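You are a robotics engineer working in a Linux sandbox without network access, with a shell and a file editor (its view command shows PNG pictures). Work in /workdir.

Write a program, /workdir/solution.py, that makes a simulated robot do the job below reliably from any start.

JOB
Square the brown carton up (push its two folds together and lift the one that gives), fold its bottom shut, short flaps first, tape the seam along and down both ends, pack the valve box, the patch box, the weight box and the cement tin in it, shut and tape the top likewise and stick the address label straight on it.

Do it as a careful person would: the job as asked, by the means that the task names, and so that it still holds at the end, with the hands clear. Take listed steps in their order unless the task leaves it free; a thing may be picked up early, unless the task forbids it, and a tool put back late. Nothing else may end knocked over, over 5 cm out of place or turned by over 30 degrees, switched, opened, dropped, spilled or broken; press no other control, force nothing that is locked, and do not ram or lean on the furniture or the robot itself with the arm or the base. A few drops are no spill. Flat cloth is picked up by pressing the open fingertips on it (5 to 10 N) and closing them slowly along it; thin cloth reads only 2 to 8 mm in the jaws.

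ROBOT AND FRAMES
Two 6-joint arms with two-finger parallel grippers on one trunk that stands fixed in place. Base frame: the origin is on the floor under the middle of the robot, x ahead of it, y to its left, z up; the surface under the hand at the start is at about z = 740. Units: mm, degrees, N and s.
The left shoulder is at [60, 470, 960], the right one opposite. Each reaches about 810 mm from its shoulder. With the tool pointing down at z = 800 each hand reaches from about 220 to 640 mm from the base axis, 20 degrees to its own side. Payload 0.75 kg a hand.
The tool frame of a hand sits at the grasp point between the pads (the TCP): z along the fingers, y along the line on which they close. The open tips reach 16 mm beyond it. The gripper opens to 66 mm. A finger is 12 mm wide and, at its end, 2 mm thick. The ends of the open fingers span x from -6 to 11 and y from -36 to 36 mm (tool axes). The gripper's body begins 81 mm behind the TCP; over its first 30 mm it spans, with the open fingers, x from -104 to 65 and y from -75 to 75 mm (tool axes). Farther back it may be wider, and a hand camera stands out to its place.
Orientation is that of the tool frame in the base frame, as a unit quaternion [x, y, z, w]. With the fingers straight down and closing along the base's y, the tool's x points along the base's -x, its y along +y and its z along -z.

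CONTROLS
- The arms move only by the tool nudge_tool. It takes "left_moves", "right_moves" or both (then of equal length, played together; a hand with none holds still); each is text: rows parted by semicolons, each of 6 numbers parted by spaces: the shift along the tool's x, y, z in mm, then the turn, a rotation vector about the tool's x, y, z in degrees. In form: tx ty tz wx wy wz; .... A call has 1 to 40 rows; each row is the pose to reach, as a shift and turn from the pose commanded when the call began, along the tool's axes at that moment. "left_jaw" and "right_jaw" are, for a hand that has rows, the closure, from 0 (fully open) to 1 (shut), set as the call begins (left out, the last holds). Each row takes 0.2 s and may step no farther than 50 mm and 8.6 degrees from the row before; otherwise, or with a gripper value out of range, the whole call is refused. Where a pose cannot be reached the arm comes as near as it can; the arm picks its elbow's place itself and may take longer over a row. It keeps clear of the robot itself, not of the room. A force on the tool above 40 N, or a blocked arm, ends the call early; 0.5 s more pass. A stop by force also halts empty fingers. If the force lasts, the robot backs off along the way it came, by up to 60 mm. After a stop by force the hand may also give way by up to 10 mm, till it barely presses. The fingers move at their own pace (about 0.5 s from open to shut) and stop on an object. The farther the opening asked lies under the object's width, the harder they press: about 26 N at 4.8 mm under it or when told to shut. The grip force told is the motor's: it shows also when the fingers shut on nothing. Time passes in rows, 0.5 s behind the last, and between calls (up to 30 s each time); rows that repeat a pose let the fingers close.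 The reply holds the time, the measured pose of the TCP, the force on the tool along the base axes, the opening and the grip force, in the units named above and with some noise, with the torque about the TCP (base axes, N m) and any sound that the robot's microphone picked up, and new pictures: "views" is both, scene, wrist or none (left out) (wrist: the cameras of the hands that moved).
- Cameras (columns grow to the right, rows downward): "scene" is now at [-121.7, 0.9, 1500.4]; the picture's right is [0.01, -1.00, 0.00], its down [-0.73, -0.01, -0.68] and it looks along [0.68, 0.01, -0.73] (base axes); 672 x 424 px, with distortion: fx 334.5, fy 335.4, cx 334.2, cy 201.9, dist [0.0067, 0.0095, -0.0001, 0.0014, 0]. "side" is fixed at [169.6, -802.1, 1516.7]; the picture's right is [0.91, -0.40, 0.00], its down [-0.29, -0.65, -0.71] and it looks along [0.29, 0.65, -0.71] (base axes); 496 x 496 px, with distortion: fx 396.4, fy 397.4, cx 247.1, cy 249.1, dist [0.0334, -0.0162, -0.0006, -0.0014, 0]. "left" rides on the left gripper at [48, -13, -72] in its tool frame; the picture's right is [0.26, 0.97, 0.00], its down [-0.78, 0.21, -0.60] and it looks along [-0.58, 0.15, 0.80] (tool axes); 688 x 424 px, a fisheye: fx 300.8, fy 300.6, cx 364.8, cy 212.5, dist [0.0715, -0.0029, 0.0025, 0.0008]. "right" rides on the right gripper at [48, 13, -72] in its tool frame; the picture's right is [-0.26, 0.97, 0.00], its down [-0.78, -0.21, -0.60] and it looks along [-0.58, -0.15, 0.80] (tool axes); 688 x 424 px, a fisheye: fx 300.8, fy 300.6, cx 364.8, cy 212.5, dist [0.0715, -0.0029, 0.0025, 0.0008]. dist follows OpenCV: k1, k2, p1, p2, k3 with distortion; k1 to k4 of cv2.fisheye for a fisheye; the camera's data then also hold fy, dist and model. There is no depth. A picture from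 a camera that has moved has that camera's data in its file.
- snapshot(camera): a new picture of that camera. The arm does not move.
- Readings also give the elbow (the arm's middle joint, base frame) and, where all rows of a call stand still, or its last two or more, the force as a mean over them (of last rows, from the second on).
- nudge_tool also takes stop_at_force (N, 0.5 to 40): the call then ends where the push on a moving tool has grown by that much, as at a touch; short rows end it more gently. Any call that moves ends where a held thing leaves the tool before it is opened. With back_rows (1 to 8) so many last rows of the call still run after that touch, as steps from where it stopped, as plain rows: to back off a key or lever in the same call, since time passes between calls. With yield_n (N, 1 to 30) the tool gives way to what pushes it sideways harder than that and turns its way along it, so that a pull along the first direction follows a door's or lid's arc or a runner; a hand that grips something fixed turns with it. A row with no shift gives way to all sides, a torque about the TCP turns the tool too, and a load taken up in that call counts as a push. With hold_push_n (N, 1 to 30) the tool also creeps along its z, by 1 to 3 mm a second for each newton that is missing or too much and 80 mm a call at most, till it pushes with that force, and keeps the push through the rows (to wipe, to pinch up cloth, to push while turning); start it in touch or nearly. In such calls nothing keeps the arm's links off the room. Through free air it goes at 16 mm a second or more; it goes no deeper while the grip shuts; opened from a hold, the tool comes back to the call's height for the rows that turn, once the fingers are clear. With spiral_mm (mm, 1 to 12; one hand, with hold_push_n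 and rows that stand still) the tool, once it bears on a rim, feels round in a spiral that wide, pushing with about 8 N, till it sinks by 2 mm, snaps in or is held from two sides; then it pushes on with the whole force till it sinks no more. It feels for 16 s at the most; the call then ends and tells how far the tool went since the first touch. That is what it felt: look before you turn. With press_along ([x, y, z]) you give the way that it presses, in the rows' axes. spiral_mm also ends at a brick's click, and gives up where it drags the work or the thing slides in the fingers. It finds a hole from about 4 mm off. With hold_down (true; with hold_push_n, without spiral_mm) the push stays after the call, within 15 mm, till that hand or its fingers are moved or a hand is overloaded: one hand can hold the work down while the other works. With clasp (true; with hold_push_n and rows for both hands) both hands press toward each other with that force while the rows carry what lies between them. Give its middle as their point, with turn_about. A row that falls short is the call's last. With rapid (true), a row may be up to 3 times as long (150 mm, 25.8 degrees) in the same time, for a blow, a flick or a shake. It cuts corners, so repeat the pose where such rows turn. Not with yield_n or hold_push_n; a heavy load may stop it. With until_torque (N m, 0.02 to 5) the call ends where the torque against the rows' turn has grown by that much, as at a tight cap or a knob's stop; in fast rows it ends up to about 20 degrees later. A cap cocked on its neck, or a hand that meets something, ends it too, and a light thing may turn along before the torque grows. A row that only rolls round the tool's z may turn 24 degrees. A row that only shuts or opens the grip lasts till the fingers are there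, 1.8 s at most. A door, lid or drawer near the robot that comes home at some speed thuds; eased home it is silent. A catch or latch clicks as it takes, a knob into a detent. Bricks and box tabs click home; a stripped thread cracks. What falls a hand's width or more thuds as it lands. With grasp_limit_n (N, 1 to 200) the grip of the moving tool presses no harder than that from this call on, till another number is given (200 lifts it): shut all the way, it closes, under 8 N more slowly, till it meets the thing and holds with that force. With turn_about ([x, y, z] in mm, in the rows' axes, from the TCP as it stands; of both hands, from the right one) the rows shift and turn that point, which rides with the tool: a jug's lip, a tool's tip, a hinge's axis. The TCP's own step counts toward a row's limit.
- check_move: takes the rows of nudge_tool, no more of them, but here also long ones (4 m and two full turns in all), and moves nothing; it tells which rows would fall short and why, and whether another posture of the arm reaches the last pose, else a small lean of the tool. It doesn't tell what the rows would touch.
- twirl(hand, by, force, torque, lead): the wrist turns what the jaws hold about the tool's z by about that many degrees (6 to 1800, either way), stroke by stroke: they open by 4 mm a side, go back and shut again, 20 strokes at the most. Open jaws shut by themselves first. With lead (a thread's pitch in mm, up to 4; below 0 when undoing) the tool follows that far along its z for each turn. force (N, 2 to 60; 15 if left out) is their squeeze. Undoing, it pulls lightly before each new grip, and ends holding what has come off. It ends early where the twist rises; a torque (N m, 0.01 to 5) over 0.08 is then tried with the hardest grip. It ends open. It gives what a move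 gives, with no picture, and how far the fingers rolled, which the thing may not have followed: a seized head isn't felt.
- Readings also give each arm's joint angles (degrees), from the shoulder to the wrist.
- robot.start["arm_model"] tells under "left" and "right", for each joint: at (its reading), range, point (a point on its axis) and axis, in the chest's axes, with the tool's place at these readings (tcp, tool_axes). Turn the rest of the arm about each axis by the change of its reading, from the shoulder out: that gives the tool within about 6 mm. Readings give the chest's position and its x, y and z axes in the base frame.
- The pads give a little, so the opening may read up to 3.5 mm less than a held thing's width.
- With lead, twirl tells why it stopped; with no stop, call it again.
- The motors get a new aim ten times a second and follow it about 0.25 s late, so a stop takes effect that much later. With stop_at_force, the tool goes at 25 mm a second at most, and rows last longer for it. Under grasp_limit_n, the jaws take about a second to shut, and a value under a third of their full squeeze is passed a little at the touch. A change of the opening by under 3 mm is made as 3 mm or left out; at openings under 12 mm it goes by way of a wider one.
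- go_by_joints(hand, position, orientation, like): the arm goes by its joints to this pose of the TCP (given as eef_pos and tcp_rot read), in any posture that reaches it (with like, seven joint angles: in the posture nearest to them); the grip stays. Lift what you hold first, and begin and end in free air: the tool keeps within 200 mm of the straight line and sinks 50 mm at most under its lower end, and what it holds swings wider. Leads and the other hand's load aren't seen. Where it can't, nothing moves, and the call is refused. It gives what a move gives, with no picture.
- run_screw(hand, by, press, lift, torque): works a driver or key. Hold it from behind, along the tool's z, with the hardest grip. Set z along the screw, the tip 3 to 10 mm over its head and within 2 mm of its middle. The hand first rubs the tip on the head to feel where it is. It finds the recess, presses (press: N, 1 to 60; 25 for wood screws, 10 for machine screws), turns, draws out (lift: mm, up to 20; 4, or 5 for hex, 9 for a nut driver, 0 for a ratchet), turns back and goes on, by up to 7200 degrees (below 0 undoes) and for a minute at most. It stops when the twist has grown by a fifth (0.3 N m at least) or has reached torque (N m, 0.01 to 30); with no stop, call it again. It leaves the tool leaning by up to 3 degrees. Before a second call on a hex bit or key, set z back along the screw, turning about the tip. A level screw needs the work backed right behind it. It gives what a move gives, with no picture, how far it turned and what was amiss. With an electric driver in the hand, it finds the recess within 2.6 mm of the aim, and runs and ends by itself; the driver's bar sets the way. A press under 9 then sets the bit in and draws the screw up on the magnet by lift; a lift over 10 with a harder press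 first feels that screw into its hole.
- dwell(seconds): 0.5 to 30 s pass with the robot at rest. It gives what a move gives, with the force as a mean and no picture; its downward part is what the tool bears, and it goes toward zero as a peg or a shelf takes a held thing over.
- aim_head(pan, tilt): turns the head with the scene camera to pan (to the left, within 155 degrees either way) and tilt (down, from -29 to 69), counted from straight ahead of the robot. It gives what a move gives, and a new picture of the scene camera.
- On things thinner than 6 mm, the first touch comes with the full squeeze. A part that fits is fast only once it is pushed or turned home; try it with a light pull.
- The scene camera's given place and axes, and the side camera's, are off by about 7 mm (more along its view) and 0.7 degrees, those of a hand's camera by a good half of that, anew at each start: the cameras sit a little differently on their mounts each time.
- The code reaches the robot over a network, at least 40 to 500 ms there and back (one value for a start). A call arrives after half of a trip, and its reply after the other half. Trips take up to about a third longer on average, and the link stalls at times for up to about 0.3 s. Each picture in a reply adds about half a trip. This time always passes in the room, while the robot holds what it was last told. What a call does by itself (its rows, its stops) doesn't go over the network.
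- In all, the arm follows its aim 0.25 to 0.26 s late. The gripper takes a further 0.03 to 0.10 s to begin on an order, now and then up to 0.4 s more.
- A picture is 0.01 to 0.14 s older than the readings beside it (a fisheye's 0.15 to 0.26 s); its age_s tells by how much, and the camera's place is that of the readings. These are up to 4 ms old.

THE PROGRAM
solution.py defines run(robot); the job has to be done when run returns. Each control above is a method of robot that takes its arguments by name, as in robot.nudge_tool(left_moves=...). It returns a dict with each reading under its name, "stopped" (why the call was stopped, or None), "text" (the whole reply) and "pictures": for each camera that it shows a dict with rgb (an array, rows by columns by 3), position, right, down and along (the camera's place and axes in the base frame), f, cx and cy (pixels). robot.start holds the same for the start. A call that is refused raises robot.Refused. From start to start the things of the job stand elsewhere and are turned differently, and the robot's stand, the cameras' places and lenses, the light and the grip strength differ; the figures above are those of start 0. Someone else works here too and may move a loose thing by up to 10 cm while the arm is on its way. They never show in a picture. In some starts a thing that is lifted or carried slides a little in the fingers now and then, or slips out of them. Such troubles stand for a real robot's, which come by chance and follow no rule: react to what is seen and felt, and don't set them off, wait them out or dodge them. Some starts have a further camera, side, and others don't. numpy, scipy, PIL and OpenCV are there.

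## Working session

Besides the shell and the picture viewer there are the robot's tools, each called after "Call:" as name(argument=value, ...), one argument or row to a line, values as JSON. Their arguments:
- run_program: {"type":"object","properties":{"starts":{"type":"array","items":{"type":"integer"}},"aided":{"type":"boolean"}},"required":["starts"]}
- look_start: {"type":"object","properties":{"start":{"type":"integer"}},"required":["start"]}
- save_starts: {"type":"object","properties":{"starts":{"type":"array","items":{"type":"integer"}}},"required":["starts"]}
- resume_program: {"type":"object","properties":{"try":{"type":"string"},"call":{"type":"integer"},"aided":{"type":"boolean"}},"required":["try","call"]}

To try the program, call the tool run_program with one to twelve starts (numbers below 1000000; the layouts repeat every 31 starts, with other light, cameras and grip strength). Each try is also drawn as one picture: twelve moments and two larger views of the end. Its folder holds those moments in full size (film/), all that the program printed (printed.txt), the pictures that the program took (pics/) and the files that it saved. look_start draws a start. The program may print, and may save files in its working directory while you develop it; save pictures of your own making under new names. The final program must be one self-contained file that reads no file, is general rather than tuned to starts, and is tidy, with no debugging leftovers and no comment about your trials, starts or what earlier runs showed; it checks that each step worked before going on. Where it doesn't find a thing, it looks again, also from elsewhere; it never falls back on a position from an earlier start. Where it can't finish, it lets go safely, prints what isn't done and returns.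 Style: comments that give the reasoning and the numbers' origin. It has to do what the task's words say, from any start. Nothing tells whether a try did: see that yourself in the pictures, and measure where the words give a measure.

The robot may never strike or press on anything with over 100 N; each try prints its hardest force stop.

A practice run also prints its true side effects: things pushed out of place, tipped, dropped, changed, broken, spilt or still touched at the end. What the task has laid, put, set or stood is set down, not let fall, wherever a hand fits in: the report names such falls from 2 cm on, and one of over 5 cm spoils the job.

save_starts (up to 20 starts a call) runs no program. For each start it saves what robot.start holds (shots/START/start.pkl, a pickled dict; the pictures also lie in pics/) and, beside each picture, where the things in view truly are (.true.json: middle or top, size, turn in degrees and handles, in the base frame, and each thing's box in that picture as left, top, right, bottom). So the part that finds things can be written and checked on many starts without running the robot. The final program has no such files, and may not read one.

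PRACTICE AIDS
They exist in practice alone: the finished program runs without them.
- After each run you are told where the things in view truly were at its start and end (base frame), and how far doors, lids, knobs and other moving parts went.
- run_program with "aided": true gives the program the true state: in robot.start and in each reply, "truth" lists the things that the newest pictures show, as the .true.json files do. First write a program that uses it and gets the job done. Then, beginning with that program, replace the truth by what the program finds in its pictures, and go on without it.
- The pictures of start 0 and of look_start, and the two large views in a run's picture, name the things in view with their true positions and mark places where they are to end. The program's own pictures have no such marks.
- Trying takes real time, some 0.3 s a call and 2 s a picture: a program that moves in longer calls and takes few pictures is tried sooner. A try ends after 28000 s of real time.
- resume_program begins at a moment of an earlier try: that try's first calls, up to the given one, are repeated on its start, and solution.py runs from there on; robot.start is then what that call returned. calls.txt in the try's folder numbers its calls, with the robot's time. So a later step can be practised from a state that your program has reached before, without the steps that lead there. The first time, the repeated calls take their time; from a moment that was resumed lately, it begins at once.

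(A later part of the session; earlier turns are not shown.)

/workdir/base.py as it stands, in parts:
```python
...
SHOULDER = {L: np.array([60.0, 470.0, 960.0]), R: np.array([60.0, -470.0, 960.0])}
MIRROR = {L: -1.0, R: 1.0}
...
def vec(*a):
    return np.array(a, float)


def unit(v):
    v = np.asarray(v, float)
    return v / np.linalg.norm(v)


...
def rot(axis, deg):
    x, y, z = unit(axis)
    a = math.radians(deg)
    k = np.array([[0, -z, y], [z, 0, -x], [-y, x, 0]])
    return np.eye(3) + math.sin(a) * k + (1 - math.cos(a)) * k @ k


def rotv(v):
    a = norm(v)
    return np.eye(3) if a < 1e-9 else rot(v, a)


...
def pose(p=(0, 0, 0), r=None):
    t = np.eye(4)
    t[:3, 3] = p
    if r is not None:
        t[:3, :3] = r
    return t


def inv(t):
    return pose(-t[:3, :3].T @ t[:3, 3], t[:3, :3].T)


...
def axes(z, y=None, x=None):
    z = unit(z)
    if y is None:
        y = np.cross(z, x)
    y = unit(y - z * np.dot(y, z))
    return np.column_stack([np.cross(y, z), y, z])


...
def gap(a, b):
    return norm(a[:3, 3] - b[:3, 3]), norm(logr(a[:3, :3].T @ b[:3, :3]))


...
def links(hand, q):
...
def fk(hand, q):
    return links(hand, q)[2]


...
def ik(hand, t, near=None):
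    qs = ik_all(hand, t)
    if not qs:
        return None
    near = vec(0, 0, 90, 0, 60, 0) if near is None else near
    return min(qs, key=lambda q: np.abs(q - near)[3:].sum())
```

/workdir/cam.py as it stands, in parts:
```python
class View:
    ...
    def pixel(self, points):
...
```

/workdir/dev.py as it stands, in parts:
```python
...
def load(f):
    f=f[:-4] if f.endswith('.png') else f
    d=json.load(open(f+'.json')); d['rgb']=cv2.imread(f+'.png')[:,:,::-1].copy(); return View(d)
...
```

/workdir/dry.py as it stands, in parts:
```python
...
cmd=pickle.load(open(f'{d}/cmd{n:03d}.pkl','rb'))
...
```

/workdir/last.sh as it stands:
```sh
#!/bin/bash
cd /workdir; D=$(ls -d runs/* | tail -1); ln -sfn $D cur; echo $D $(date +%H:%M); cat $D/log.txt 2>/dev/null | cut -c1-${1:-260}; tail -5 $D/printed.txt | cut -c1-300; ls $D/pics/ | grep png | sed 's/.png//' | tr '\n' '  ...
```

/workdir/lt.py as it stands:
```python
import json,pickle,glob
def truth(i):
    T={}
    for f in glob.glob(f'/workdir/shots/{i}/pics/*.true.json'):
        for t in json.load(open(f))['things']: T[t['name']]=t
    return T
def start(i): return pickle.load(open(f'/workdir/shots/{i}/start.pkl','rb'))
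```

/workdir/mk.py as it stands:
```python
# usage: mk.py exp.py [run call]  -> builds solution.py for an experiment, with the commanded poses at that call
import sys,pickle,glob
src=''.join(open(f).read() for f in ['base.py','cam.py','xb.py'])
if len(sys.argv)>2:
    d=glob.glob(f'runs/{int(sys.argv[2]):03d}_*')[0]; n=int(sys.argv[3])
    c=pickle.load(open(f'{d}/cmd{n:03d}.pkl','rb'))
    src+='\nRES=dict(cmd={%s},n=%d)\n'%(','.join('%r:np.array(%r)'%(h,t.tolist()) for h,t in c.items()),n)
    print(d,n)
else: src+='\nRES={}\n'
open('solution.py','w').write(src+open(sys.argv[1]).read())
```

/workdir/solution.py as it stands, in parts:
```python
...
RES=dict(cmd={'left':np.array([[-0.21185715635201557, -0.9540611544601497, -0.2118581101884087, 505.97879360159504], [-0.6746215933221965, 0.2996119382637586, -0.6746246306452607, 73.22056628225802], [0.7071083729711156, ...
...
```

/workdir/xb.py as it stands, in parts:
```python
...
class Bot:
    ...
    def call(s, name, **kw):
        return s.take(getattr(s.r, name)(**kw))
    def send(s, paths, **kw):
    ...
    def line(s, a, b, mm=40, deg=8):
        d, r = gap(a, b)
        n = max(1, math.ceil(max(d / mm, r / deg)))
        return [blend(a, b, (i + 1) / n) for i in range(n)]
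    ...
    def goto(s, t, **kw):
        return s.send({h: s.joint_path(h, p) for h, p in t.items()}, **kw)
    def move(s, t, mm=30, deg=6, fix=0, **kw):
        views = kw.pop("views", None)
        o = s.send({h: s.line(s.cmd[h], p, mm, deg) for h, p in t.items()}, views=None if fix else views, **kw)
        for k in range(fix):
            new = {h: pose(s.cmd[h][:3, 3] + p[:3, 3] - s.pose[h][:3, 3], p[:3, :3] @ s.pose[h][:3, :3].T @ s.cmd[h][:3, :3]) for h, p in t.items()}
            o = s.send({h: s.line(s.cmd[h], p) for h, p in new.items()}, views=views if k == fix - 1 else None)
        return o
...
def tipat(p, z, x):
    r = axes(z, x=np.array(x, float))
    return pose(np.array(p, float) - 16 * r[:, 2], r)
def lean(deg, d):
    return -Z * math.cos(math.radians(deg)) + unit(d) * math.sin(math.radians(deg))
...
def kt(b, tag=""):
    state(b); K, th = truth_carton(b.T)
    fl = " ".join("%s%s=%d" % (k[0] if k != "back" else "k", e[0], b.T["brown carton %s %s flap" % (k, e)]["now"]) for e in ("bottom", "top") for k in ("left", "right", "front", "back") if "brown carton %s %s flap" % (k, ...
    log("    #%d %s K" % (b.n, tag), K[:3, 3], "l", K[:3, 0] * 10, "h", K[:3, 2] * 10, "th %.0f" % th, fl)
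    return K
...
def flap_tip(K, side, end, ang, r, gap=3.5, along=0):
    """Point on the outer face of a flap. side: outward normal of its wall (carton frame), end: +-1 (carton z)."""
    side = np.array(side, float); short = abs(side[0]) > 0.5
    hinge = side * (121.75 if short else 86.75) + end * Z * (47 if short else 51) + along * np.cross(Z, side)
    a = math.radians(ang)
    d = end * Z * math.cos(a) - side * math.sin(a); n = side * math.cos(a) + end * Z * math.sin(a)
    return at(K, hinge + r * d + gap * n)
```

Call:
resume_program(
  try="027_start8",
  call=126,
  aided=true,
)

```text
start 8: the program crashed; ended at 196 s after 10 calls; force stops 1, the hardest at 40 N; side effects: depot carton back bottom is still touched; depot carton front bottom is still touched; picture: runs/031_start8/film.png
truly, at the start (base frame, mm): brown carton middle [393.0, -13.0, 742.0], turned -90.0 degrees; valve box middle [305.0, 192.0, 761.0], turned -29.0 degrees; brown carton inside top [349.0, -13.0, 828.0], turned -90.0 degrees; patch box middle [346.0, 364.0, 756.0], turned -57.0 degrees; weight box middle [446.0, 322.0, 757.0], turned -13.0 degrees; cement tin middle [467.0, 173.0, 766.0], turned -117.0 degrees; address label middle [568.0, 277.0, 815.0], turned -107.0 degrees; brown carton left wall middle [394.0, 22.0, 749.0], turned to 2.0 degrees (shut 90.0, open 0.0); brown carton left bottom flap middle [304.0, 23.0, 749.0], turned to 0.0 degrees (shut 90.0, open 0.0); brown carton front bottom flap middle [300.0, -12.0, 742.0], turned to 0.0 degrees (shut 90.0, open 0.0); brown carton left top flap middle [484.0, 21.0, 749.0], turned to 0.0 degrees (shut 90.0, open 0.0); brown carton front top flap middle [487.0, -14.0, 742.0], turned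 to 0.0 degrees (shut 90.0, open 0.0); brown carton back wall middle [392.0, -183.0, 752.0], turned to 178.0 degrees (shut 90.0, open 0.0); brown carton back bottom flap middle [298.0, -182.0, 752.0], turned to 0.0 degrees (shut 90.0, open 0.0); spare tape roll middle [470.0, 450.0, 764.0], turned -90.0 degrees; brown carton back top flap middle [486.0, -184.0, 752.0], turned to 0.0 degrees (shut 90.0, open 0.0)
truly, at the end (base frame, mm): brown carton middle [402.0, -47.0, 876.0], turned -117.0 degrees; valve box middle [299.0, 193.0, 761.0], turned -28.0 degrees; brown carton inside top [479.0, -86.0, 922.0], turned -117.0 degrees; patch box middle [346.0, 364.0, 756.0], turned -57.0 degrees; weight box middle [446.0, 322.0, 757.0], turned -13.0 degrees; cement tin middle [482.0, 173.0, 766.0], turned -120.0 degrees; address label middle [568.0, 277.0, 815.0], turned -107.0 degrees; brown carton front bottom flap middle [403.0, -47.0, 970.0], turned to 2.9 degrees (shut 90.0, open 0.0); brown carton back bottom flap middle [554.0, -123.0, 972.0], turned to 4.1 degrees (shut 90.0, open 0.0); brown carton back wall middle [557.0, -125.0, 878.0], turned to 89.7 degrees (shut 90.0, open 0.0); brown carton right bottom flap middle [441.0, -161.0, 946.0], turned to 59.9 degrees (shut 90.0, open 0.0); brown carton left bottom flap middle [517.0, -12.0, 942.0], turned to 65.0 degrees (shut 90.0, open 0.0); brown carton right wall middle [425.0, -194.0, 877.0], turned to 90.3 degrees (shut 90.0, open 0.0); brown carton left wall middle [535.0, 23.0, 877.0], turned to 90.3 degrees (shut 90.0, open 0.0); brown carton front top flap middle [403.0, -47.0, 783.0], turned to 0.2 degrees (shut 90.0, open 0.0); brown carton back top flap middle [557.0, -125.0, 784.0], turned to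 1.2 degrees (shut 90.0, open 0.0)
truly, parts that move: brown carton left wall turns from 90 (shut) to 0 (open) degrees: 2 at the start, 2 to 90.3 on the way, 90.3 at the end; brown carton left bottom flap turns from 90 (shut) to 0 (open) degrees: 0 at the start, 0 to 65 on the way, 65 at the end; brown carton front bottom flap turns from 90 (shut) to 0 (open) degrees: 0 at the start, 0 to 4.3 on the way, 2.9 at the end; brown carton left top flap turns from 90 (shut) to 0 (open) degrees: 0 at the start, -0.1 to 0 on the way, -0.1 at the end; brown carton front top flap turns from 90 (shut) to 0 (open) degrees: 0 at the start, 0 to 1.7 on the way, 0.2 at the end; brown carton back wall turns from 90 (shut) to 0 (open) degrees: 178 at the start, 89.7 to 178 on the way, 89.7 at the end; brown carton back bottom flap turns from 90 (shut) to 0 (open) degrees: 0 at the start, 0 to 5 on the way, 4.1 at the end; brown carton back top flap turns from 90 (shut) to 0 (open) degrees: 0 at the start, 0 to 1.2 on the way, 1.2 at the end
Traceback (most recent call last):
  File "solution.py", line 385, in run
    arc(np.arange(a0, top + 1, 5)); b.rep("to %d" % top); kt(b); a0 = top
    ~~~^^^^^^^^^^^^^^^^^^^^^^^^^^^
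  File "solution.py", line 380, in arc
    return b.send({h: b.line(b.cmd[h], ts[0][h]) + [t[h] for t in ts[1:]] for h in (L, R)})
           ~~~~~~^^^^^^^^^^^^^^^^^^^^^^^^^^^^^^^^^^^^^^^^^^^^^^^^^^^^^^^^^^^^^^^^^^^^^^^^^^
  File "solution.py", line 256, in send
    assert "stop_at_force" in kw
           ^^^^^^^^^^^^^^^^^^^^^
AssertionError
```

```bash
cd /workdir && ./last.sh 170
```

```text
runs/031_start8 19:08
    #127  K [468.  -67.5 876.2] l [ 2.5  9.7 -0. ] h [ -0.   0. -10.] th 88 lb=65 rb=59 fb=0 kb=0 lt=0 rt=0
#131 pre l at [361.4 -28.6 996.3] err [  3.    0.1 -12.9] [ 1.7 -0.1  0.1] F [10.7, -12.3, 4.1] w 0.0 17.1
#131 pre r at [ 575.3 -105.5  993.5] err [  4.1   0.3 -18.8] [-0.   2.1 -0.1] F [23.5, 10.4, 2.2] w 0.0 16.6
    #132  K [468.  -67.5 876.2] l [ 2.5  9.7 -0. ] h [ -0.   0. -10.] th 88 lb=65 rb=59 fb=0 kb=0 ft=1 kt=1
#134 to 15 l at [ 386.6  -38.1 1003.2] err [-9.5 -0.5  0.2] [ 0.7  0.4 -0.5] F [-24.1, 23.2, -2.0] w 0.0 17.6
#134 to 15 r at [ 557.  -116.9  989.3] err [ 18.3 -19.8 -13.8] [-0.5  0.4 -1.8] F [28.5, 0.8, 3.8] w 0.0 16.6
    #135  K [472.4 -76.8 876.2] l [ 3.7  9.3 -0. ] h [ -0.  -0. -10.] th 90 lb=65 rb=59 fb=4 kb=5 rt=0 ft=1
  #136 ['stops so far: 1, the hardest at 40 N', 'stopped in row 4 (left hand): the force on the tool passed its limit at 40 N (the readings are from after the stop); the 
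STOP stopped in row 4 (left hand): the force on the tool passed its limit at 40 N (the readings are from after the stop); the commanded pose is now the measured one
           ~~~~~~^^^^^^^^^^^^^^^^^^^^^^^^^^^^^^^^^^^^^^^^^^^^^^^^^^^^^^^^^^^^^^^^^^^^^^^^^^
  File "solution.py", line 256, in send
    assert "stop_at_force" in kw
           ^^^^^^^^^^^^^^^^^^^^^
AssertionError
161_scene 162_scene 167_scene 168_side 170_scene 
```

```bash
cd /workdir && cat > exp9.py <<'E'
def run(robot):
    b = Bot(robot, **RES)
    K = kt(b)
    l = K[:3, 0]
    def at_(a, r=60, gap=3.5):
        return {R: tipat(flap_tip(K, -X, -1, a, r, gap), lean(45, l), l), L: tipat(flap_tip(K, X, -1, a, r, gap), lean(45, -l), -l)}
    def arc(angles, *more):
        ts = [at_(a) for a in angles] + list(more)
        return b.send({h: b.line(b.cmd[h], ts[0][h]) + [t[h] for t in ts[1:]] for h in (L, R)})
    arc(np.arange(0, 41, 10))
    for hold in (0.5, 0.5, 0.5, 10, 30, 30):
        arc(np.arange(50, 131, 8)); b.call("dwell", seconds=hold); kt(b, "held %g" % hold)
        arc(np.arange(120, 39, -8)); kt(b, "released")
    for k in range(2):
        b.call("dwell", seconds=15); kt(b, "later")
E
python3 mk.py exp9.py 27 126; python3 dry.py 27 126
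```

```text
runs/027_start8 126
dry ok
```

Call:
resume_program(
  try="027_start8",
  call=126,
  aided=true,
)

```text
start 8: the program ran to its end; ended at 332 s after 36 calls; force stops 0; side effects: none; picture: runs/032_start8/film.png
truly, at the start (base frame, mm): brown carton middle [393.0, -13.0, 742.0], turned -90.0 degrees; valve box middle [305.0, 192.0, 761.0], turned -29.0 degrees; brown carton inside top [349.0, -13.0, 828.0], turned -90.0 degrees; patch box middle [346.0, 364.0, 756.0], turned -57.0 degrees; weight box middle [446.0, 322.0, 757.0], turned -13.0 degrees; cement tin middle [467.0, 173.0, 766.0], turned -117.0 degrees; address label middle [568.0, 277.0, 815.0], turned -107.0 degrees; brown carton left wall middle [394.0, 22.0, 749.0], turned to 2.0 degrees (shut 90.0, open 0.0); brown carton left bottom flap middle [304.0, 23.0, 749.0], turned to 0.0 degrees (shut 90.0, open 0.0); brown carton front bottom flap middle [300.0, -12.0, 742.0], turned to 0.0 degrees (shut 90.0, open 0.0); brown carton left top flap middle [484.0, 21.0, 749.0], turned to 0.0 degrees (shut 90.0, open 0.0); brown carton front top flap middle [487.0, -14.0, 742.0], turned to 0.0 degrees (shut 90.0, open 0.0); brown carton back wall middle [392.0, -183.0, 752.0], turned to 178.0 degrees (shut 90.0, open 0.0); brown carton back bottom flap middle [298.0, -182.0, 752.0], turned to 0.0 degrees (shut 90.0, open 0.0); spare tape roll middle [470.0, 450.0, 764.0], turned -90.0 degrees; brown carton back top flap middle [486.0, -184.0, 752.0], turned to 0.0 degrees (shut 90.0, open 0.0)
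truly, at the end (base frame, mm): brown carton middle [392.0, -47.0, 876.0], turned -104.0 degrees; valve box middle [299.0, 193.0, 761.0], turned -28.0 degrees; brown carton inside top [476.0, -68.0, 921.0], turned -104.0 degrees; patch box middle [346.0, 364.0, 756.0], turned -57.0 degrees; weight box middle [446.0, 322.0, 757.0], turned -13.0 degrees; cement tin middle [482.0, 173.0, 766.0], turned -120.0 degrees; address label middle [568.0, 277.0, 815.0], turned -107.0 degrees; brown carton left bottom flap middle [494.0, 8.0, 939.0], turned to 68.0 degrees (shut 90.0, open 0.0); brown carton right bottom flap middle [457.0, -152.0, 941.0], turned to 65.9 degrees (shut 90.0, open 0.0); brown carton left wall middle [505.0, 47.0, 876.0], turned to 87.6 degrees (shut 90.0, open 0.0); brown carton right wall middle [446.0, -190.0, 876.0], turned to 87.6 degrees (shut 90.0, open 0.0); brown carton front bottom flap middle [392.0, -47.0, 970.0], turned to -0.5 degrees (shut 90.0, open 0.0); brown carton back bottom flap middle [559.0, -96.0, 970.0], turned to -0.0 degrees (shut 90.0, open 0.0); brown carton back wall middle [559.0, -96.0, 876.0], turned to 92.4 degrees (shut 90.0, open 0.0); brown carton left top flap middle [505.0, 47.0, 787.0], turned to -0.1 degrees (shut 90.0, open 0.0); brown carton right top flap middle [446.0, -190.0, 787.0], turned to 0.1 degrees (shut 90.0, open 0.0)
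truly, parts that move: brown carton left wall turns from 90 (shut) to 0 (open) degrees: 2 at the start, 2 to 87.7 on the way, 87.6 at the end; brown carton left bottom flap turns from 90 (shut) to 0 (open) degrees: 0 at the start, 0 to 113.4 on the way, 68 at the end; brown carton front bottom flap turns from 90 (shut) to 0 (open) degrees: 0 at the start, -0.5 to 0 on the way, -0.5 at the end; brown carton left top flap turns from 90 (shut) to 0 (open) degrees: 0 at the start, -0.1 to 0 on the way, -0.1 at the end; brown carton front top flap turns from 90 (shut) to 0 (open) degrees: 0 at the start, 0 to 0 on the way, 0 at the end; brown carton back wall turns from 90 (shut) to 0 (open) degrees: 178 at the start, 92.3 to 178 on the way, 92.4 at the end; brown carton back bottom flap turns from 90 (shut) to 0 (open) degrees: 0 at the start, 0 to 0 on the way, -0 at the end; brown carton back top flap turns from 90 (shut) to 0 (open) degrees: 0 at the start, 0 to 0 on the way, 0 at the end
```

```bash
cd /workdir && ./last.sh 170 0 | sed 's/ K \[.*th/ th/'
```

```text
runs/032_start8 19:11
    #127  th 88 lb=65 rb=59 fb=0 kb=0 lt=0 rt=0
    #131 held 0.5 th 88 lb=113 rb=106 fb=0 kb=0 lt=0 rt=0
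    #133 released th 88 lb=66 rb=61 fb=0 kb=0 lt=0 rt=0
    #136 held 0.5 th 88 lb=113 rb=106 fb=0 kb=0 lt=0 rt=0
    #138 released th 88 lb=67 rb=61 fb=0 kb=0 lt=0 rt=0
    #141 held 0.5 th 88 lb=113 rb=106 fb=0 kb=0 lt=0 rt=0
    #143 released th 88 lb=67 rb=62 fb=0 kb=0 lt=0 rt=0
    #146 held 10 th 88 lb=113 rb=108 fb=0 kb=0 lt=0 rt=0
    #148 released th 88 lb=67 rb=64 fb=0 kb=0 lt=0 rt=0
    #151 held 30 th 88 lb=113 rb=109 fb=0 kb=0 lt=0 rt=0
    #153 released th 88 lb=68 rb=65 fb=0 kb=0 lt=0 rt=0
    #156 held 30 th 88 lb=113 rb=109 fb=0 kb=0 lt=0 rt=0
    #158 released th 88 lb=68 rb=65 fb=0 kb=0 lt=0 rt=0
    #160 later th 88 lb=68 rb=65 fb=0 kb=0 lt=0 rt=0
    #162 later th 88 lb=68 rb=65 fb=0 kb=0 lt=0 rt=0
```

```bash
cd /workdir
cat > exp10.py <<'E'
def run(robot):
    b = Bot(robot)
    rng = np.random.default_rng(int(abs(b.pose[L][0, 3]) * 10))
    kt(b); c = np.array(b.T["brown carton"]["centre"])
    data = []
    def rec(tag):
        o = b.o
        data.append(dict(tag=tag, cmd={h: b.cmd[h].copy() for h in (L, R)}, q=dict(b.q), pose=dict(b.pose), F={h: o[h + "_ft_force"] for h in (L, R)},
                         pics={k: {a: v for a, v in p.items() if a != "rgb"} for k, p in o.get("pictures", {}).items()} if tag == "pic" else None))
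    rec("start")
    for k in range(14):
        t = {}
        for h, s in ((L, 1), (R, -1)):
            while True:
                p = vec(rng.uniform(300, 480), c[1] - 60 + s * rng.uniform(170, 300), rng.uniform(900, 1010))
                z = unit(vec(rng.uniform(-0.1, 0.7), -s * rng.uniform(-0.2, 0.9), -1))
                r = axes(z, Y) @ rot(Z, rng.uniform(-80, 80))
                q = ik(h, pose(p, r), b.q[h])
                if q is not None and q[4] > 15 and q[2] > 30: break
            t[h] = pose(p, r)
        b.goto(t, views="wrist"); rec("pic")
        for j in range(4):
            size = rng.choice([3, 8, 20])
            u = {h: pose(t[h][:3, 3] + size * rng.uniform(-1, 1, 3), rotv(size / 4 * rng.uniform(-1, 1, 3)) @ t[h][:3, :3]) for h in (L, R)}
            if all(ik(h, u[h]) is not None for h in u):
                b.move(u, views="wrist" if j == 3 else None); rec("pic" if j == 3 else "small")
        if k % 4 == 0:
            b.call("dwell", seconds=3); rec("dwell")
    pickle.dump(data, open("cal.pkl", "wb"))
E
python3 mk.py exp10.py; cat shots/8/pics/*left.true.json | head -c 900; ls shots/8/pics
```

```text
{"time_s": 0.0, "things": [{"name": "brown carton", "centre": [393.0, -13.0, 742.0], "size": [240.0, 101.0, 4.0], "yaw": -90.0, "tilt": 0, "foot_top_z": [740.0, 743.0], "box": [123, -69, 170, 24]}, {"name": "valve box", "centre": [305.0, 192.0, 761.0], "size": [85.0, 48.0, 42.0], "yaw": -29.0, "tilt": 0, "foot_top_z": [740.0, 782.0], "box": [153, -148, 278, -29]}, {"name": "brown carton inside", "top": [349.0, -13.0, 828.0], "size": [228.0, 158.0], "yaw": -90.0}, {"name": "patch box", "centre": [346.0, 364.0, 756.0], "size": [80.0, 52.0, 32.0], "yaw": -57.0, "tilt": 0, "foot_top_z": [740.0, 772.0], "box": [308, -47, 398, 19]}, {"name": "weight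 box", "centre": [446.0, 322.0, 757.0], "size": [70.0, 45.0, 34.0], "yaw": -13.0, "tilt": 0, "foot_top_z": [740.0, 774.0], "box": [256, 21, 325, 98]}, {"name": "cement tin", "centre": [467.0, 173.0, 766.0], "size": [50.0, 50.0, 52.0], "yaw": -117.0,000_left.json
000_left.png
000_left.true.json
000_right.json
000_right.png
000_right.true.json
000_scene.json
000_scene.png
000_scene.true.json
000_side.json
000_side.png
000_side.true.json
```

Call:
run_program(
  starts=[8,15],
  aided=true,
)

```text
start 8: the program ran to its end; ended at 112 s after 75 calls; force stops 0; side effects: none; picture: runs/033_start8/film.png
truly, at the start (base frame, mm): brown carton middle [393.0, -13.0, 742.0], turned -90.0 degrees; valve box middle [305.0, 192.0, 761.0], turned -29.0 degrees; brown carton inside top [349.0, -13.0, 828.0], turned -90.0 degrees; patch box middle [346.0, 364.0, 756.0], turned -57.0 degrees; weight box middle [446.0, 322.0, 757.0], turned -13.0 degrees; cement tin middle [467.0, 173.0, 766.0], turned -117.0 degrees; address label middle [568.0, 277.0, 815.0], turned -107.0 degrees; brown carton left wall middle [394.0, 22.0, 749.0], turned to 2.0 degrees (shut 90.0, open 0.0); brown carton left bottom flap middle [304.0, 23.0, 749.0], turned to 0.0 degrees (shut 90.0, open 0.0); brown carton front bottom flap middle [300.0, -12.0, 742.0], turned to 0.0 degrees (shut 90.0, open 0.0); brown carton left top flap middle [484.0, 21.0, 749.0], turned to 0.0 degrees (shut 90.0, open 0.0); brown carton front top flap middle [487.0, -14.0, 742.0], turned to 0.0 degrees (shut 90.0, open 0.0); brown carton back wall middle [392.0, -183.0, 752.0], turned to 178.0 degrees (shut 90.0, open 0.0); brown carton back bottom flap middle [298.0, -182.0, 752.0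], turned to 0.0 degrees (shut 90.0, open 0.0); spare tape roll middle [470.0, 450.0, 764.0], turned -90.0 degrees; brown carton back top flap middle [486.0, -184.0, 752.0], turned to 0.0 degrees (shut 90.0, open 0.0)
truly, at the end (base frame, mm): brown carton middle [393.0, -13.0, 742.0], turned -90.0 degrees; valve box middle [305.0, 192.0, 761.0], turned -29.0 degrees; brown carton inside top [349.0, -13.0, 828.0], turned -90.0 degrees; patch box middle [346.0, 364.0, 756.0], turned -57.0 degrees; weight box middle [446.0, 322.0, 757.0], turned -13.0 degrees; cement tin middle [467.0, 173.0, 766.0], turned -117.0 degrees; address label middle [568.0, 277.0, 815.0], turned -107.0 degrees; brown carton back bottom flap middle [298.0, -182.0, 752.0], turned to 0.0 degrees (shut 90.0, open 0.0); brown carton back wall middle [392.0, -183.0, 752.0], turned to 178.0 degrees (shut 90.0, open 0.0); brown carton back top flap middle [486.0, -184.0, 752.0], turned to 0.0 degrees (shut 90.0, open 0.0); brown carton left bottom flap middle [304.0, 23.0, 749.0], turned to 0.0 degrees (shut 90.0, open 0.0); brown carton left wall middle [394.0, 22.0, 749.0], turned to 2.0 degrees (shut 90.0, open 0.0); red tape gun middle [493.0, -432.0, 769.0], turned 31.0 degrees; brown carton front bottom flap middle [300.0, -12.0, 742.0], turned to 0.0 degrees (shut 90.0, open 0.0); brown carton left top flap middle [484.0, 21.0, 749.0], turned to 0.0 degrees (shut 90.0, open 0.0); brown carton front top flap middle [487.0, -14.0, 742.0], turned to 0.0 degrees (shut 90.0, open 0.0)
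truly, parts that move: brown carton left wall turns from 90 (shut) to 0 (open) degrees: 2 at the start, 2 to 2 on the way, 2 at the end; brown carton left bottom flap turns from 90 (shut) to 0 (open) degrees: 0 at the start, 0 to 0 on the way, 0 at the end; brown carton front bottom flap turns from 90 (shut) to 0 (open) degrees: 0 at the start, 0 to 0 on the way, 0 at the end; brown carton left top flap turns from 90 (shut) to 0 (open) degrees: 0 at the start, 0 to 0 on the way, 0 at the end; brown carton front top flap turns from 90 (shut) to 0 (open) degrees: 0 at the start, 0 to 0 on the way, 0 at the end; brown carton back wall turns from 90 (shut) to 0 (open) degrees: 178 at the start, 178 to 178 on the way, 178 at the end; brown carton back bottom flap turns from 90 (shut) to 0 (open) degrees: 0 at the start, 0 to 0 on the way, 0 at the end; brown carton back top flap turns from 90 (shut) to 0 (open) degrees: 0 at the start, 0 to 0 on the way, 0 at the end

start 15: the program ran to its end; ended at 110 s after 75 calls; force stops 0; side effects: none; picture: runs/033_start15/film.png
truly, at the start (base frame, mm): brown carton middle [440.0, -165.0, 742.0], turned -90.0 degrees; valve box middle [332.0, 98.0, 761.0], turned 149.0 degrees; brown carton inside top [395.0, -165.0, 828.0], turned -90.0 degrees; patch box middle [349.0, 224.0, 756.0], turned -69.0 degrees; weight box middle [436.0, 134.0, 757.0], turned 83.0 degrees; cement tin middle [445.0, 50.0, 766.0], turned -90.0 degrees; address label middle [555.0, 80.0, 815.0], turned -90.0 degrees; brown carton left bottom flap middle [350.0, -130.0, 749.0], turned to 0.0 degrees (shut 90.0, open 0.0); brown carton front bottom flap middle [346.0, -165.0, 742.0], turned to 0.0 degrees (shut 90.0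, open 0.0); brown carton left wall middle [440.0, -130.0, 749.0], turned to 2.0 degrees (shut 90.0, open 0.0); brown carton back bottom flap middle [346.0, -335.0, 752.0], turned to 0.0 degrees (shut 90.0, open 0.0); spare tape roll middle [470.0, 300.0, 764.0], turned -90.0 degrees; brown carton left top flap middle [530.0, -130.0, 749.0], turned to 0.0 degrees (shut 90.0, open 0.0); brown carton front top flap middle [534.0, -165.0, 742.0], turned to 0.0 degrees (shut 90.0, open 0.0); label feeder middle [581.0, 80.0, 777.0], turned -90.0 degrees; brown carton back wall middle [440.0, -335.0, 752.0], turned to 178.0 degrees (shut 90.0, open 0.0)
truly, at the end (base frame, mm): brown carton middle [440.0, -165.0, 742.0], turned -90.0 degrees; valve box middle [332.0, 98.0, 761.0], turned 149.0 degrees; brown carton inside top [395.0, -165.0, 828.0], turned -90.0 degrees; patch box middle [349.0, 224.0, 756.0], turned -69.0 degrees; weight box middle [436.0, 134.0, 757.0], turned 83.0 degrees; cement tin middle [445.0, 50.0, 766.0], turned -90.0 degrees; address label middle [555.0, 80.0, 815.0], turned -90.0 degrees; brown carton left bottom flap middle [350.0, -130.0, 749.0], turned to 0.0 degrees (shut 90.0, open 0.0); brown carton left wall middle [440.0, -130.0, 749.0], turned to 2.0 degrees (shut 90.0, open 0.0); brown carton front bottom flap middle [346.0, -165.0, 742.0], turned to 0.0 degrees (shut 90.0, open 0.0); label feeder middle [581.0, 80.0, 777.0], turned -90.0 degrees; brown carton left top flap middle [530.0, -130.0, 749.0], turned to 0.0 degrees (shut 90.0, open 0.0); brown carton right bottom flap middle [350.0, -370.0, 745.0], turned to -0.0 degrees (shut 90.0, open 0.0); red tape gun middle [463.0, -573.0, 769.0], turned 5.0 degrees; brown carton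 back bottom flap middle [346.0, -335.0, 752.0], turned to 0.0 degrees (shut 90.0, open 0.0); brown carton front top flap middle [534.0, -165.0, 742.0], turned to 0.0 degrees (shut 90.0, open 0.0)
truly, parts that move: brown carton left bottom flap turns from 90 (shut) to 0 (open) degrees: 0 at the start, 0 to 0 on the way, 0 at the end; brown carton front bottom flap turns from 90 (shut) to 0 (open) degrees: 0 at the start, 0 to 0 on the way, 0 at the end; brown carton left wall turns from 90 (shut) to 0 (open) degrees: 2 at the start, 2 to 2 on the way, 2 at the end; brown carton back bottom flap turns from 90 (shut) to 0 (open) degrees: 0 at the start, 0 to 0 on the way, 0 at the end; brown carton left top flap turns from 90 (shut) to 0 (open) degrees: 0 at the start, 0 to 0 on the way, 0 at the end; brown carton front top flap turns from 90 (shut) to 0 (open) degrees: 0 at the start, 0 to 0 on the way, 0 at the end; brown carton back wall turns from 90 (shut) to 0 (open) degrees: 178 at the start, 178 to 178 on the way, 178 at the end; brown carton right wall turns from 90 (shut) to 0 (open) degrees: 2 at the start, 2 to 2 on the way, 2 at the end
```

```bash
cd /workdir && ./last.sh 170 100; ls cur/pics | head -8; ls cur | grep -v -e cmd -e obs
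```

```text
runs/033_start8 19:17
    #1  K [392.9 -98.  747.1] l [ 0.1 10.  -0. ] h [10.  -0.1  0. ] th 2 lb=0 fb=0 kb=0 lt=0 ft=0 kt=0
ight 078_left 078_right 079_left 079_right 084_left 084_right 087_left 087_right 092_left 092_right 000_left.json
000_left.png
000_right.json
000_right.png
000_scene.json
000_scene.png
000_side.json
000_side.png
cal.pkl
calls.txt
film
film.png
log.txt
pics
printed.txt
solution.py
```

```bash
cd /workdir && cat > an1.py <<'E'
exec(open('/workdir/dev.py').read())
np.set_printoptions(precision=2,suppress=True,linewidth=200)
for run in ('033_start8','033_start15'):
    D=pickle.load(open(f'runs/{run}/cal.pkl','rb'))
    for h in (L,R):
        qc=np.array([ik(h,d['cmd'][h],d['q'][h]) for d in D]); qm=np.array([d['q'][h] for d in D])
        fe=np.array([gap(fk(h,d['q'][h]),d['pose'][h]) for d in D])
        e=qm-qc; dq=np.diff(qc,axis=0,prepend=qc[:1]); dm=np.diff(qm,axis=0,prepend=qm[:1])
        print(run,h,'fk err',fe.mean(0),fe.max(0))
        for j in range(6):
            up=(dq[:,j]>2.5); dn=(dq[:,j]<-2.5)
            print('  j%d up %.2f±%.2f  down %.2f±%.2f   stuck frac small %.2f'%(j+1,e[up,j].mean(),e[up,j].std(),e[dn,j].mean(),e[dn,j].std(),np.mean(np.abs(dm[1:,j])<0.06)))
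import matplotlib
E
python3 an1.py 2>&1 | tail -32
```

```text
033_start8 left fk err [0.41 0.11] [0.91 0.23]
  j1 up -0.08±0.15  down 0.27±0.22   stuck frac small 0.12
  j2 up -0.65±0.17  down 1.22±0.25   stuck frac small 0.22
  j3 up -0.38±0.26  down 0.79±0.20   stuck frac small 0.05
  j4 up -1.02±0.50  down -0.34±0.36   stuck frac small 0.05
  j5 up -0.39±0.19  down 0.18±0.24   stuck frac small 0.03
  j6 up -0.17±0.37  down 0.70±0.49   stuck frac small 0.04
033_start8 right fk err [0.37 0.11] [0.72 0.26]
  j1 up -0.84±0.40  down -0.43±0.36   stuck frac small 0.05
  j2 up -0.85±0.19  down 0.78±0.27   stuck frac small 0.15
  j3 up -0.24±0.26  down 0.73±0.27   stuck frac small 0.08
  j4 up 0.92±0.42  down 1.59±0.64   stuck frac small 0.07
  j5 up -0.32±0.41  down 0.58±0.29   stuck frac small 0.05
  j6 up -1.55±0.71  down -0.79±0.75   stuck frac small 0.01
033_start15 left fk err [0.49 0.1 ] [1.16 0.2 ]
  j1 up -0.17±0.08  down 0.19±0.15   stuck frac small 0.19
  j2 up -0.66±0.27  down 1.65±0.34   stuck frac small 0.31
  j3 up -0.35±0.51  down 0.64±0.53   stuck frac small 0.05
  j4 up -0.23±0.30  down 0.25±0.26   stuck frac small 0.08
  j5 up -0.17±0.23  down 0.46±0.30   stuck frac small 0.08
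  j6 up -0.27±0.28  down 0.26±0.25   stuck frac small 0.05
033_start15 right fk err [0.38 0.12] [0.84 0.23]
  j1 up -0.77±0.29  down -0.19±0.21   stuck frac small 0.11
  j2 up -0.63±0.22  down 0.95±0.39   stuck frac small 0.16
  j3 up 0.01±0.30  down 0.92±0.19   stuck frac small 0.09
  j4 up 0.90±0.32  down 1.62±0.66   stuck frac small 0.04
  j5 up -0.15±0.32  down 0.41±0.37   stuck frac small 0.07
  j6 up -1.38±0.74  down -0.70±0.32   stuck frac small 0.04
Traceback (most recent call last):
  File "/workdir/an1.py", line 13, in <module>
    import matplotlib
ModuleNotFoundError: No module named 'matplotlib'
```

```bash
cd /workdir && cat > an1.py <<'E'
exec(open('/workdir/dev.py').read())
np.set_printoptions(precision=2,suppress=True,linewidth=200)
def lever(h,q):
    e,w,t=links(h,q); s=SHOULDER[h]; m=MIRROR[h]
    r2=rot(Z,m*q[0]); r3=r2@rot(Y,q[1]+q[2]); r4=r3@rot(Z,m*q[3])
    ax=[m*Z,r2[:,1],r2[:,1],m*r3[:,2],r4[:,1],m*t[:3,2]]; pt=[s,s,e,w,w,w]
    ms=[((s+e)/2,1.0,1),((e+w)/2,1.0,2),(w+110*t[:3,2],1.0,5)]
    return np.array([sum(mm*np.cross(c-pt[j],-Z)@ax[j] for c,mm,k in ms if k>=j) for j in range(6)])/1000
for run in ('033_start8','033_start15'):
    D=pickle.load(open(f'runs/{run}/cal.pkl','rb'))
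    for h in (L,R):
        qm=np.array([d['q'][h] for d in D]); G=np.array([lever(h,q) for q in qm]); C0=D[0]['cmd'][h]
        def sim(p):
            W=C0@pose(p[:3],rotv(p[3:6]))@inv(C0)
            qc=np.array([ik(h,W@d['cmd'][h],d['q'][h]) for d in D])
            c=qc+p[12:18]*G; db=p[6:12]+p[18:24]*np.abs(G)
            return (qm[1:]-np.clip(qm[:-1],(c-db)[1:],(c+db)[1:]))
        r=least_squares(lambda p:np.r_[sim(p).ravel(),0.02*p[12:]],np.r_[np.zeros(6),0.3*np.ones(6),np.zeros(12)],loss='soft_l1',f_scale=0.1)
        p=r.x; print(run,h,'W',p[:6],'db',p[6:12],'\n   sag',p[12:18],'dbG',p[18:24],'\n   rms',sim(p).std(0),'G',np.abs(G).mean(0))
        if run[-1]=='8' and h==L: print(sim(p)[:12])
E
python3 an1.py 2>&1 | tail -32
```

```text
033_start8 left W [-0.63 -0.13 -6.85  0.31 -1.14  0.05] db [0.2  0.55 0.79 0.18 0.28 0.38] 
   sag [ 0.    1.37  1.5   4.1   0.11 -0.  ] dbG [ 0.    0.66 -0.48  4.5   0.8   0.  ] 
   rms [0.14 0.11 0.18 0.38 0.21 0.35] G [0.   0.67 0.44 0.03 0.03 0.  ]
[[ 0.08  0.18 -0.29  0.24  0.14  0.03]
 [-0.15  0.09 -0.04  0.27 -0.04  0.2 ]
 [ 0.1   0.    0.   -0.4   0.05  0.41]
 [ 0.01  0.    0.06  0.01 -0.18  0.01]
 [-0.08  0.05  0.12  0.28 -0.41 -0.29]
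 [-0.1   0.2  -0.28  0.1  -0.21 -0.1 ]
 [-0.16  0.21 -0.1   0.8   0.08 -1.04]
 [-0.32  0.03  0.21  1.46 -0.16 -1.44]
 [-0.12 -0.23  0.1  -0.05 -0.02  0.03]
 [-0.04 -0.14  0.1   0.78 -0.13 -0.31]
 [ 0.07  0.    0.   -0.96 -0.1   0.92]
 [ 0.17  0.09 -0.19  0.31 -0.27 -0.19]]
033_start8 right W [ -0.24   0.24 -13.49  -1.29  -0.82  -0.06] db [0.2  0.69 0.85 0.22 0.4  0.3 ] 
   sag [-0.    1.85  0.7   2.67  0.92  0.  ] dbG [ 0.    0.39 -0.87  1.29 -0.94  0.  ] 
   rms [0.17 0.17 0.21 0.24 0.21 0.28] G [0.   0.52 0.43 0.02 0.02 0.  ]
033_start15 left W [ 1.1   2.19 -7.71  0.59 -0.5   0.08] db [ 0.18  0.54 -1.24  0.26  0.3   0.21] 
   sag [-0.    1.68 -0.73  0.93  0.5  -0.  ] dbG [-0.    0.58  3.66 -1.11  0.56  0.  ] 
   rms [0.1  0.18 0.41 0.22 0.27 0.23] G [0.   0.99 0.47 0.02 0.03 0.  ]
033_start15 right W [ 1.69 -0.34 -6.25 -0.8  -0.57 -0.07] db [0.25 0.75 0.24 0.34 0.37 0.27] 
   sag [0.   1.46 0.63 1.74 1.68 0.  ] dbG [ 0.    0.42  0.46 -3.16 -1.81  0.  ] 
   rms [0.21 0.21 0.22 0.25 0.21 0.34] G [0.   0.41 0.42 0.03 0.03 0.  ]
```

```bash
cd /workdir && python3 - <<'E'
import pickle
D=pickle.load(open('runs/033_start8/cal.pkl','rb'))
print(D[1]['pics'].keys(), D[1]['pics']['left'].keys())
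o,T=pickle.load(open('runs/033_start8/obs002.pkl','rb'))
print(len(o['truth'])); print(o['truth'][0]); print(o['truth'][-1]); print(o.keys())
E
ls runs/033_start8/pics | sed -n 9,20p
```

```text
dict_keys(['right', 'left']) dict_keys(['position', 'right', 'down', 'along', 'f', 'cx', 'cy', 'fy', 'dist', 'model', 'age_s'])
16
{'name': 'brown carton', 'centre': [393.0, -13.0, 742.0], 'size': [240.0, 101.0, 4.0], 'yaw': -90.0, 'tilt': 0, 'foot_top_z': [740.0, 743.0]}
{'name': 'brown carton back top flap', 'centre': [486.0, -184.0, 752.0], 'handles': [[521.0, -184.0, 752.0]], 'moves': 'turns', 'axis': [0.01, 1.0, 0.0], 'pivot': [443.0, -183.0, 752.0], 'now': 0.0, 'shut_open': [90.0, 0.0]}
dict_keys(['stopped', 'text', 't', 'left_eef_pos', 'left_tcp_rot', 'left_ft_force', 'left_wrist_torque', 'left_grip_width', 'left_finger_force', 'left_joint angles', 'left_elbow', 'right_eef_pos', 'right_tcp_rot', 'right_ft_force', 'right_wrist_torque', 'right_grip_width', 'right_finger_force', 'right_joint angles', 'right_elbow', 'chest position', 'chest axes', 'head pan, tilt', 'truth', 'arm_model', 'taken', "left joints allow a turn about the tool's z of", "right joints allow a turn about the tool's z of"])
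001_scene.json
001_scene.png
002_left.json
002_left.png
002_right.json
002_right.png
007_left.json
007_left.png
007_right.json
007_right.png
009_left.json
009_left.png
```

```bash
cd /workdir && cat > an2.py <<'E'
exec(open('/workdir/dev.py').read())
import itertools
S=np.array(list(itertools.product((-.5,.5),repeat=3)))
res={L:[],R:[],'scene':[]}
for i in range(31):
    st=start(i)
    for h in (L,R,'scene'):
        v=load(f'shots/{i}/pics/000_{h}'); T=json.load(open(f'shots/{i}/pics/000_{h}.true.json'))['things']
        T=[t for t in T if 'size' in t and 'box' in t and len(t['size'])==3 and t.get('tilt',0)==0 and 'centre' in t]
        if len(T)<3: continue
        P=[np.array(t['centre'])+(S*t['size'])@rot(Z,t['yaw']).T for t in T]; P0=v.pose.copy()
        def f(p):
            v.pose=pose(P0[:3,3]+p[:3],rotv(p[3:])@P0[:3,:3])
            return np.concatenate([np.r_[u.min(0),u.max(0)]-t['box'] for u,t in ((v.pixel(q),t) for q,t in zip(P,T))])
        r=least_squares(f,np.zeros(6),loss='soft_l1')
        res[h].append(np.r_[r.x,np.median(np.abs(r.fun)),len(T)])
for h in res:
    a=np.array(res[h]); print(h,len(a),'mean',a.mean(0),'std',a.std(0)); print(a[:8])
E
python3 an2.py
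```

```text
left 30 mean [-4.6 14.  -0.8 -2.8 -0.6  0.1  2.2  6.8] std [31.9 47.6 25.4  5.1  4.5  3.8  1.3  1. ]
[[  3.1  15.1   5.   -7.4   2.8   5.1   2.7   6. ]
 [-10.6 128.1  -7.2 -20.9  -2.2  -5.    1.8   6. ]
 [  4.8  28.8  18.2  -4.3   2.4  -2.3   1.3   7. ]
 [  2.2  40.5  11.4  -6.7   0.9  -2.    0.7   6. ]
 [  9.7  26.5   2.1  -0.9  -1.6  -2.1   1.7   6. ]
 [ 11.2  21.8   7.2  -1.9   1.7   1.4   3.3   7. ]
 [  0.6  40.6  13.6  -9.7   2.4   2.    3.1   7. ]
 [ 12.8  33.   -5.1  -4.7   1.7   6.1   5.4   7. ]]
right 31 mean [-52.9  16.1 -53.8   3.   -8.1  -3.2   5.1   5.2] std [51.6 26.5 38.1  4.6  6.9  5.5  2.8  1.1]
[[  69.8   34.5  -88.     8.3   -4.    11.6    4.3    3. ]
 [   9.5  -16.5  -96.8   13.7   -0.2    2.6    2.9    4. ]
 [   2.1    6.6   10.2   -2.    -2.1   -3.     8.8    7. ]
 [ -68.3   28.9  -44.    -0.9   -8.    -8.6    2.2    4. ]
 [ -72.2   27.2  -60.     3.6  -10.    -5.9    3.     4. ]
 [-169.6  105.   -36.7   -7.2  -16.9  -20.     6.4    5. ]
 [ -64.9   17.6    8.     2.4   -2.4   -7.1   12.9    6. ]
 [  -9.4   -3.3  -62.4    9.7   -2.6   -2.     9.2    6. ]]
scene 31 mean [-3.1 12.9 19.5 -1.   0.4 -0.3  0.6  6.1] std [16.1 34.7 18.1  1.9  1.3  1.1  0.3  0.8]
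[[ -8.3   7.7 -15.9  -0.2  -1.5   0.2   0.4   5. ]
 [ -3.5 167.3   9.   -8.9   0.4  -4.8   1.6   6. ]
 [ 12.8  20.1  63.6  -1.1   2.6  -1.5   0.7   7. ]
 [  9.6  33.5  29.8  -1.2   1.3   0.3   0.6   5. ]
 [  0.7  -9.5  28.4  -0.1   0.9  -0.5   0.3   6. ]
 [-37.8 -20.   10.    0.3  -1.7  -0.4   0.4   5. ]
 [ -9.1 -18.9  -5.7   1.2  -0.8   0.9   0.5   6. ]
 [-15.9  30.9  36.6  -2.4   0.3  -0.6   0.9   7. ]]
```

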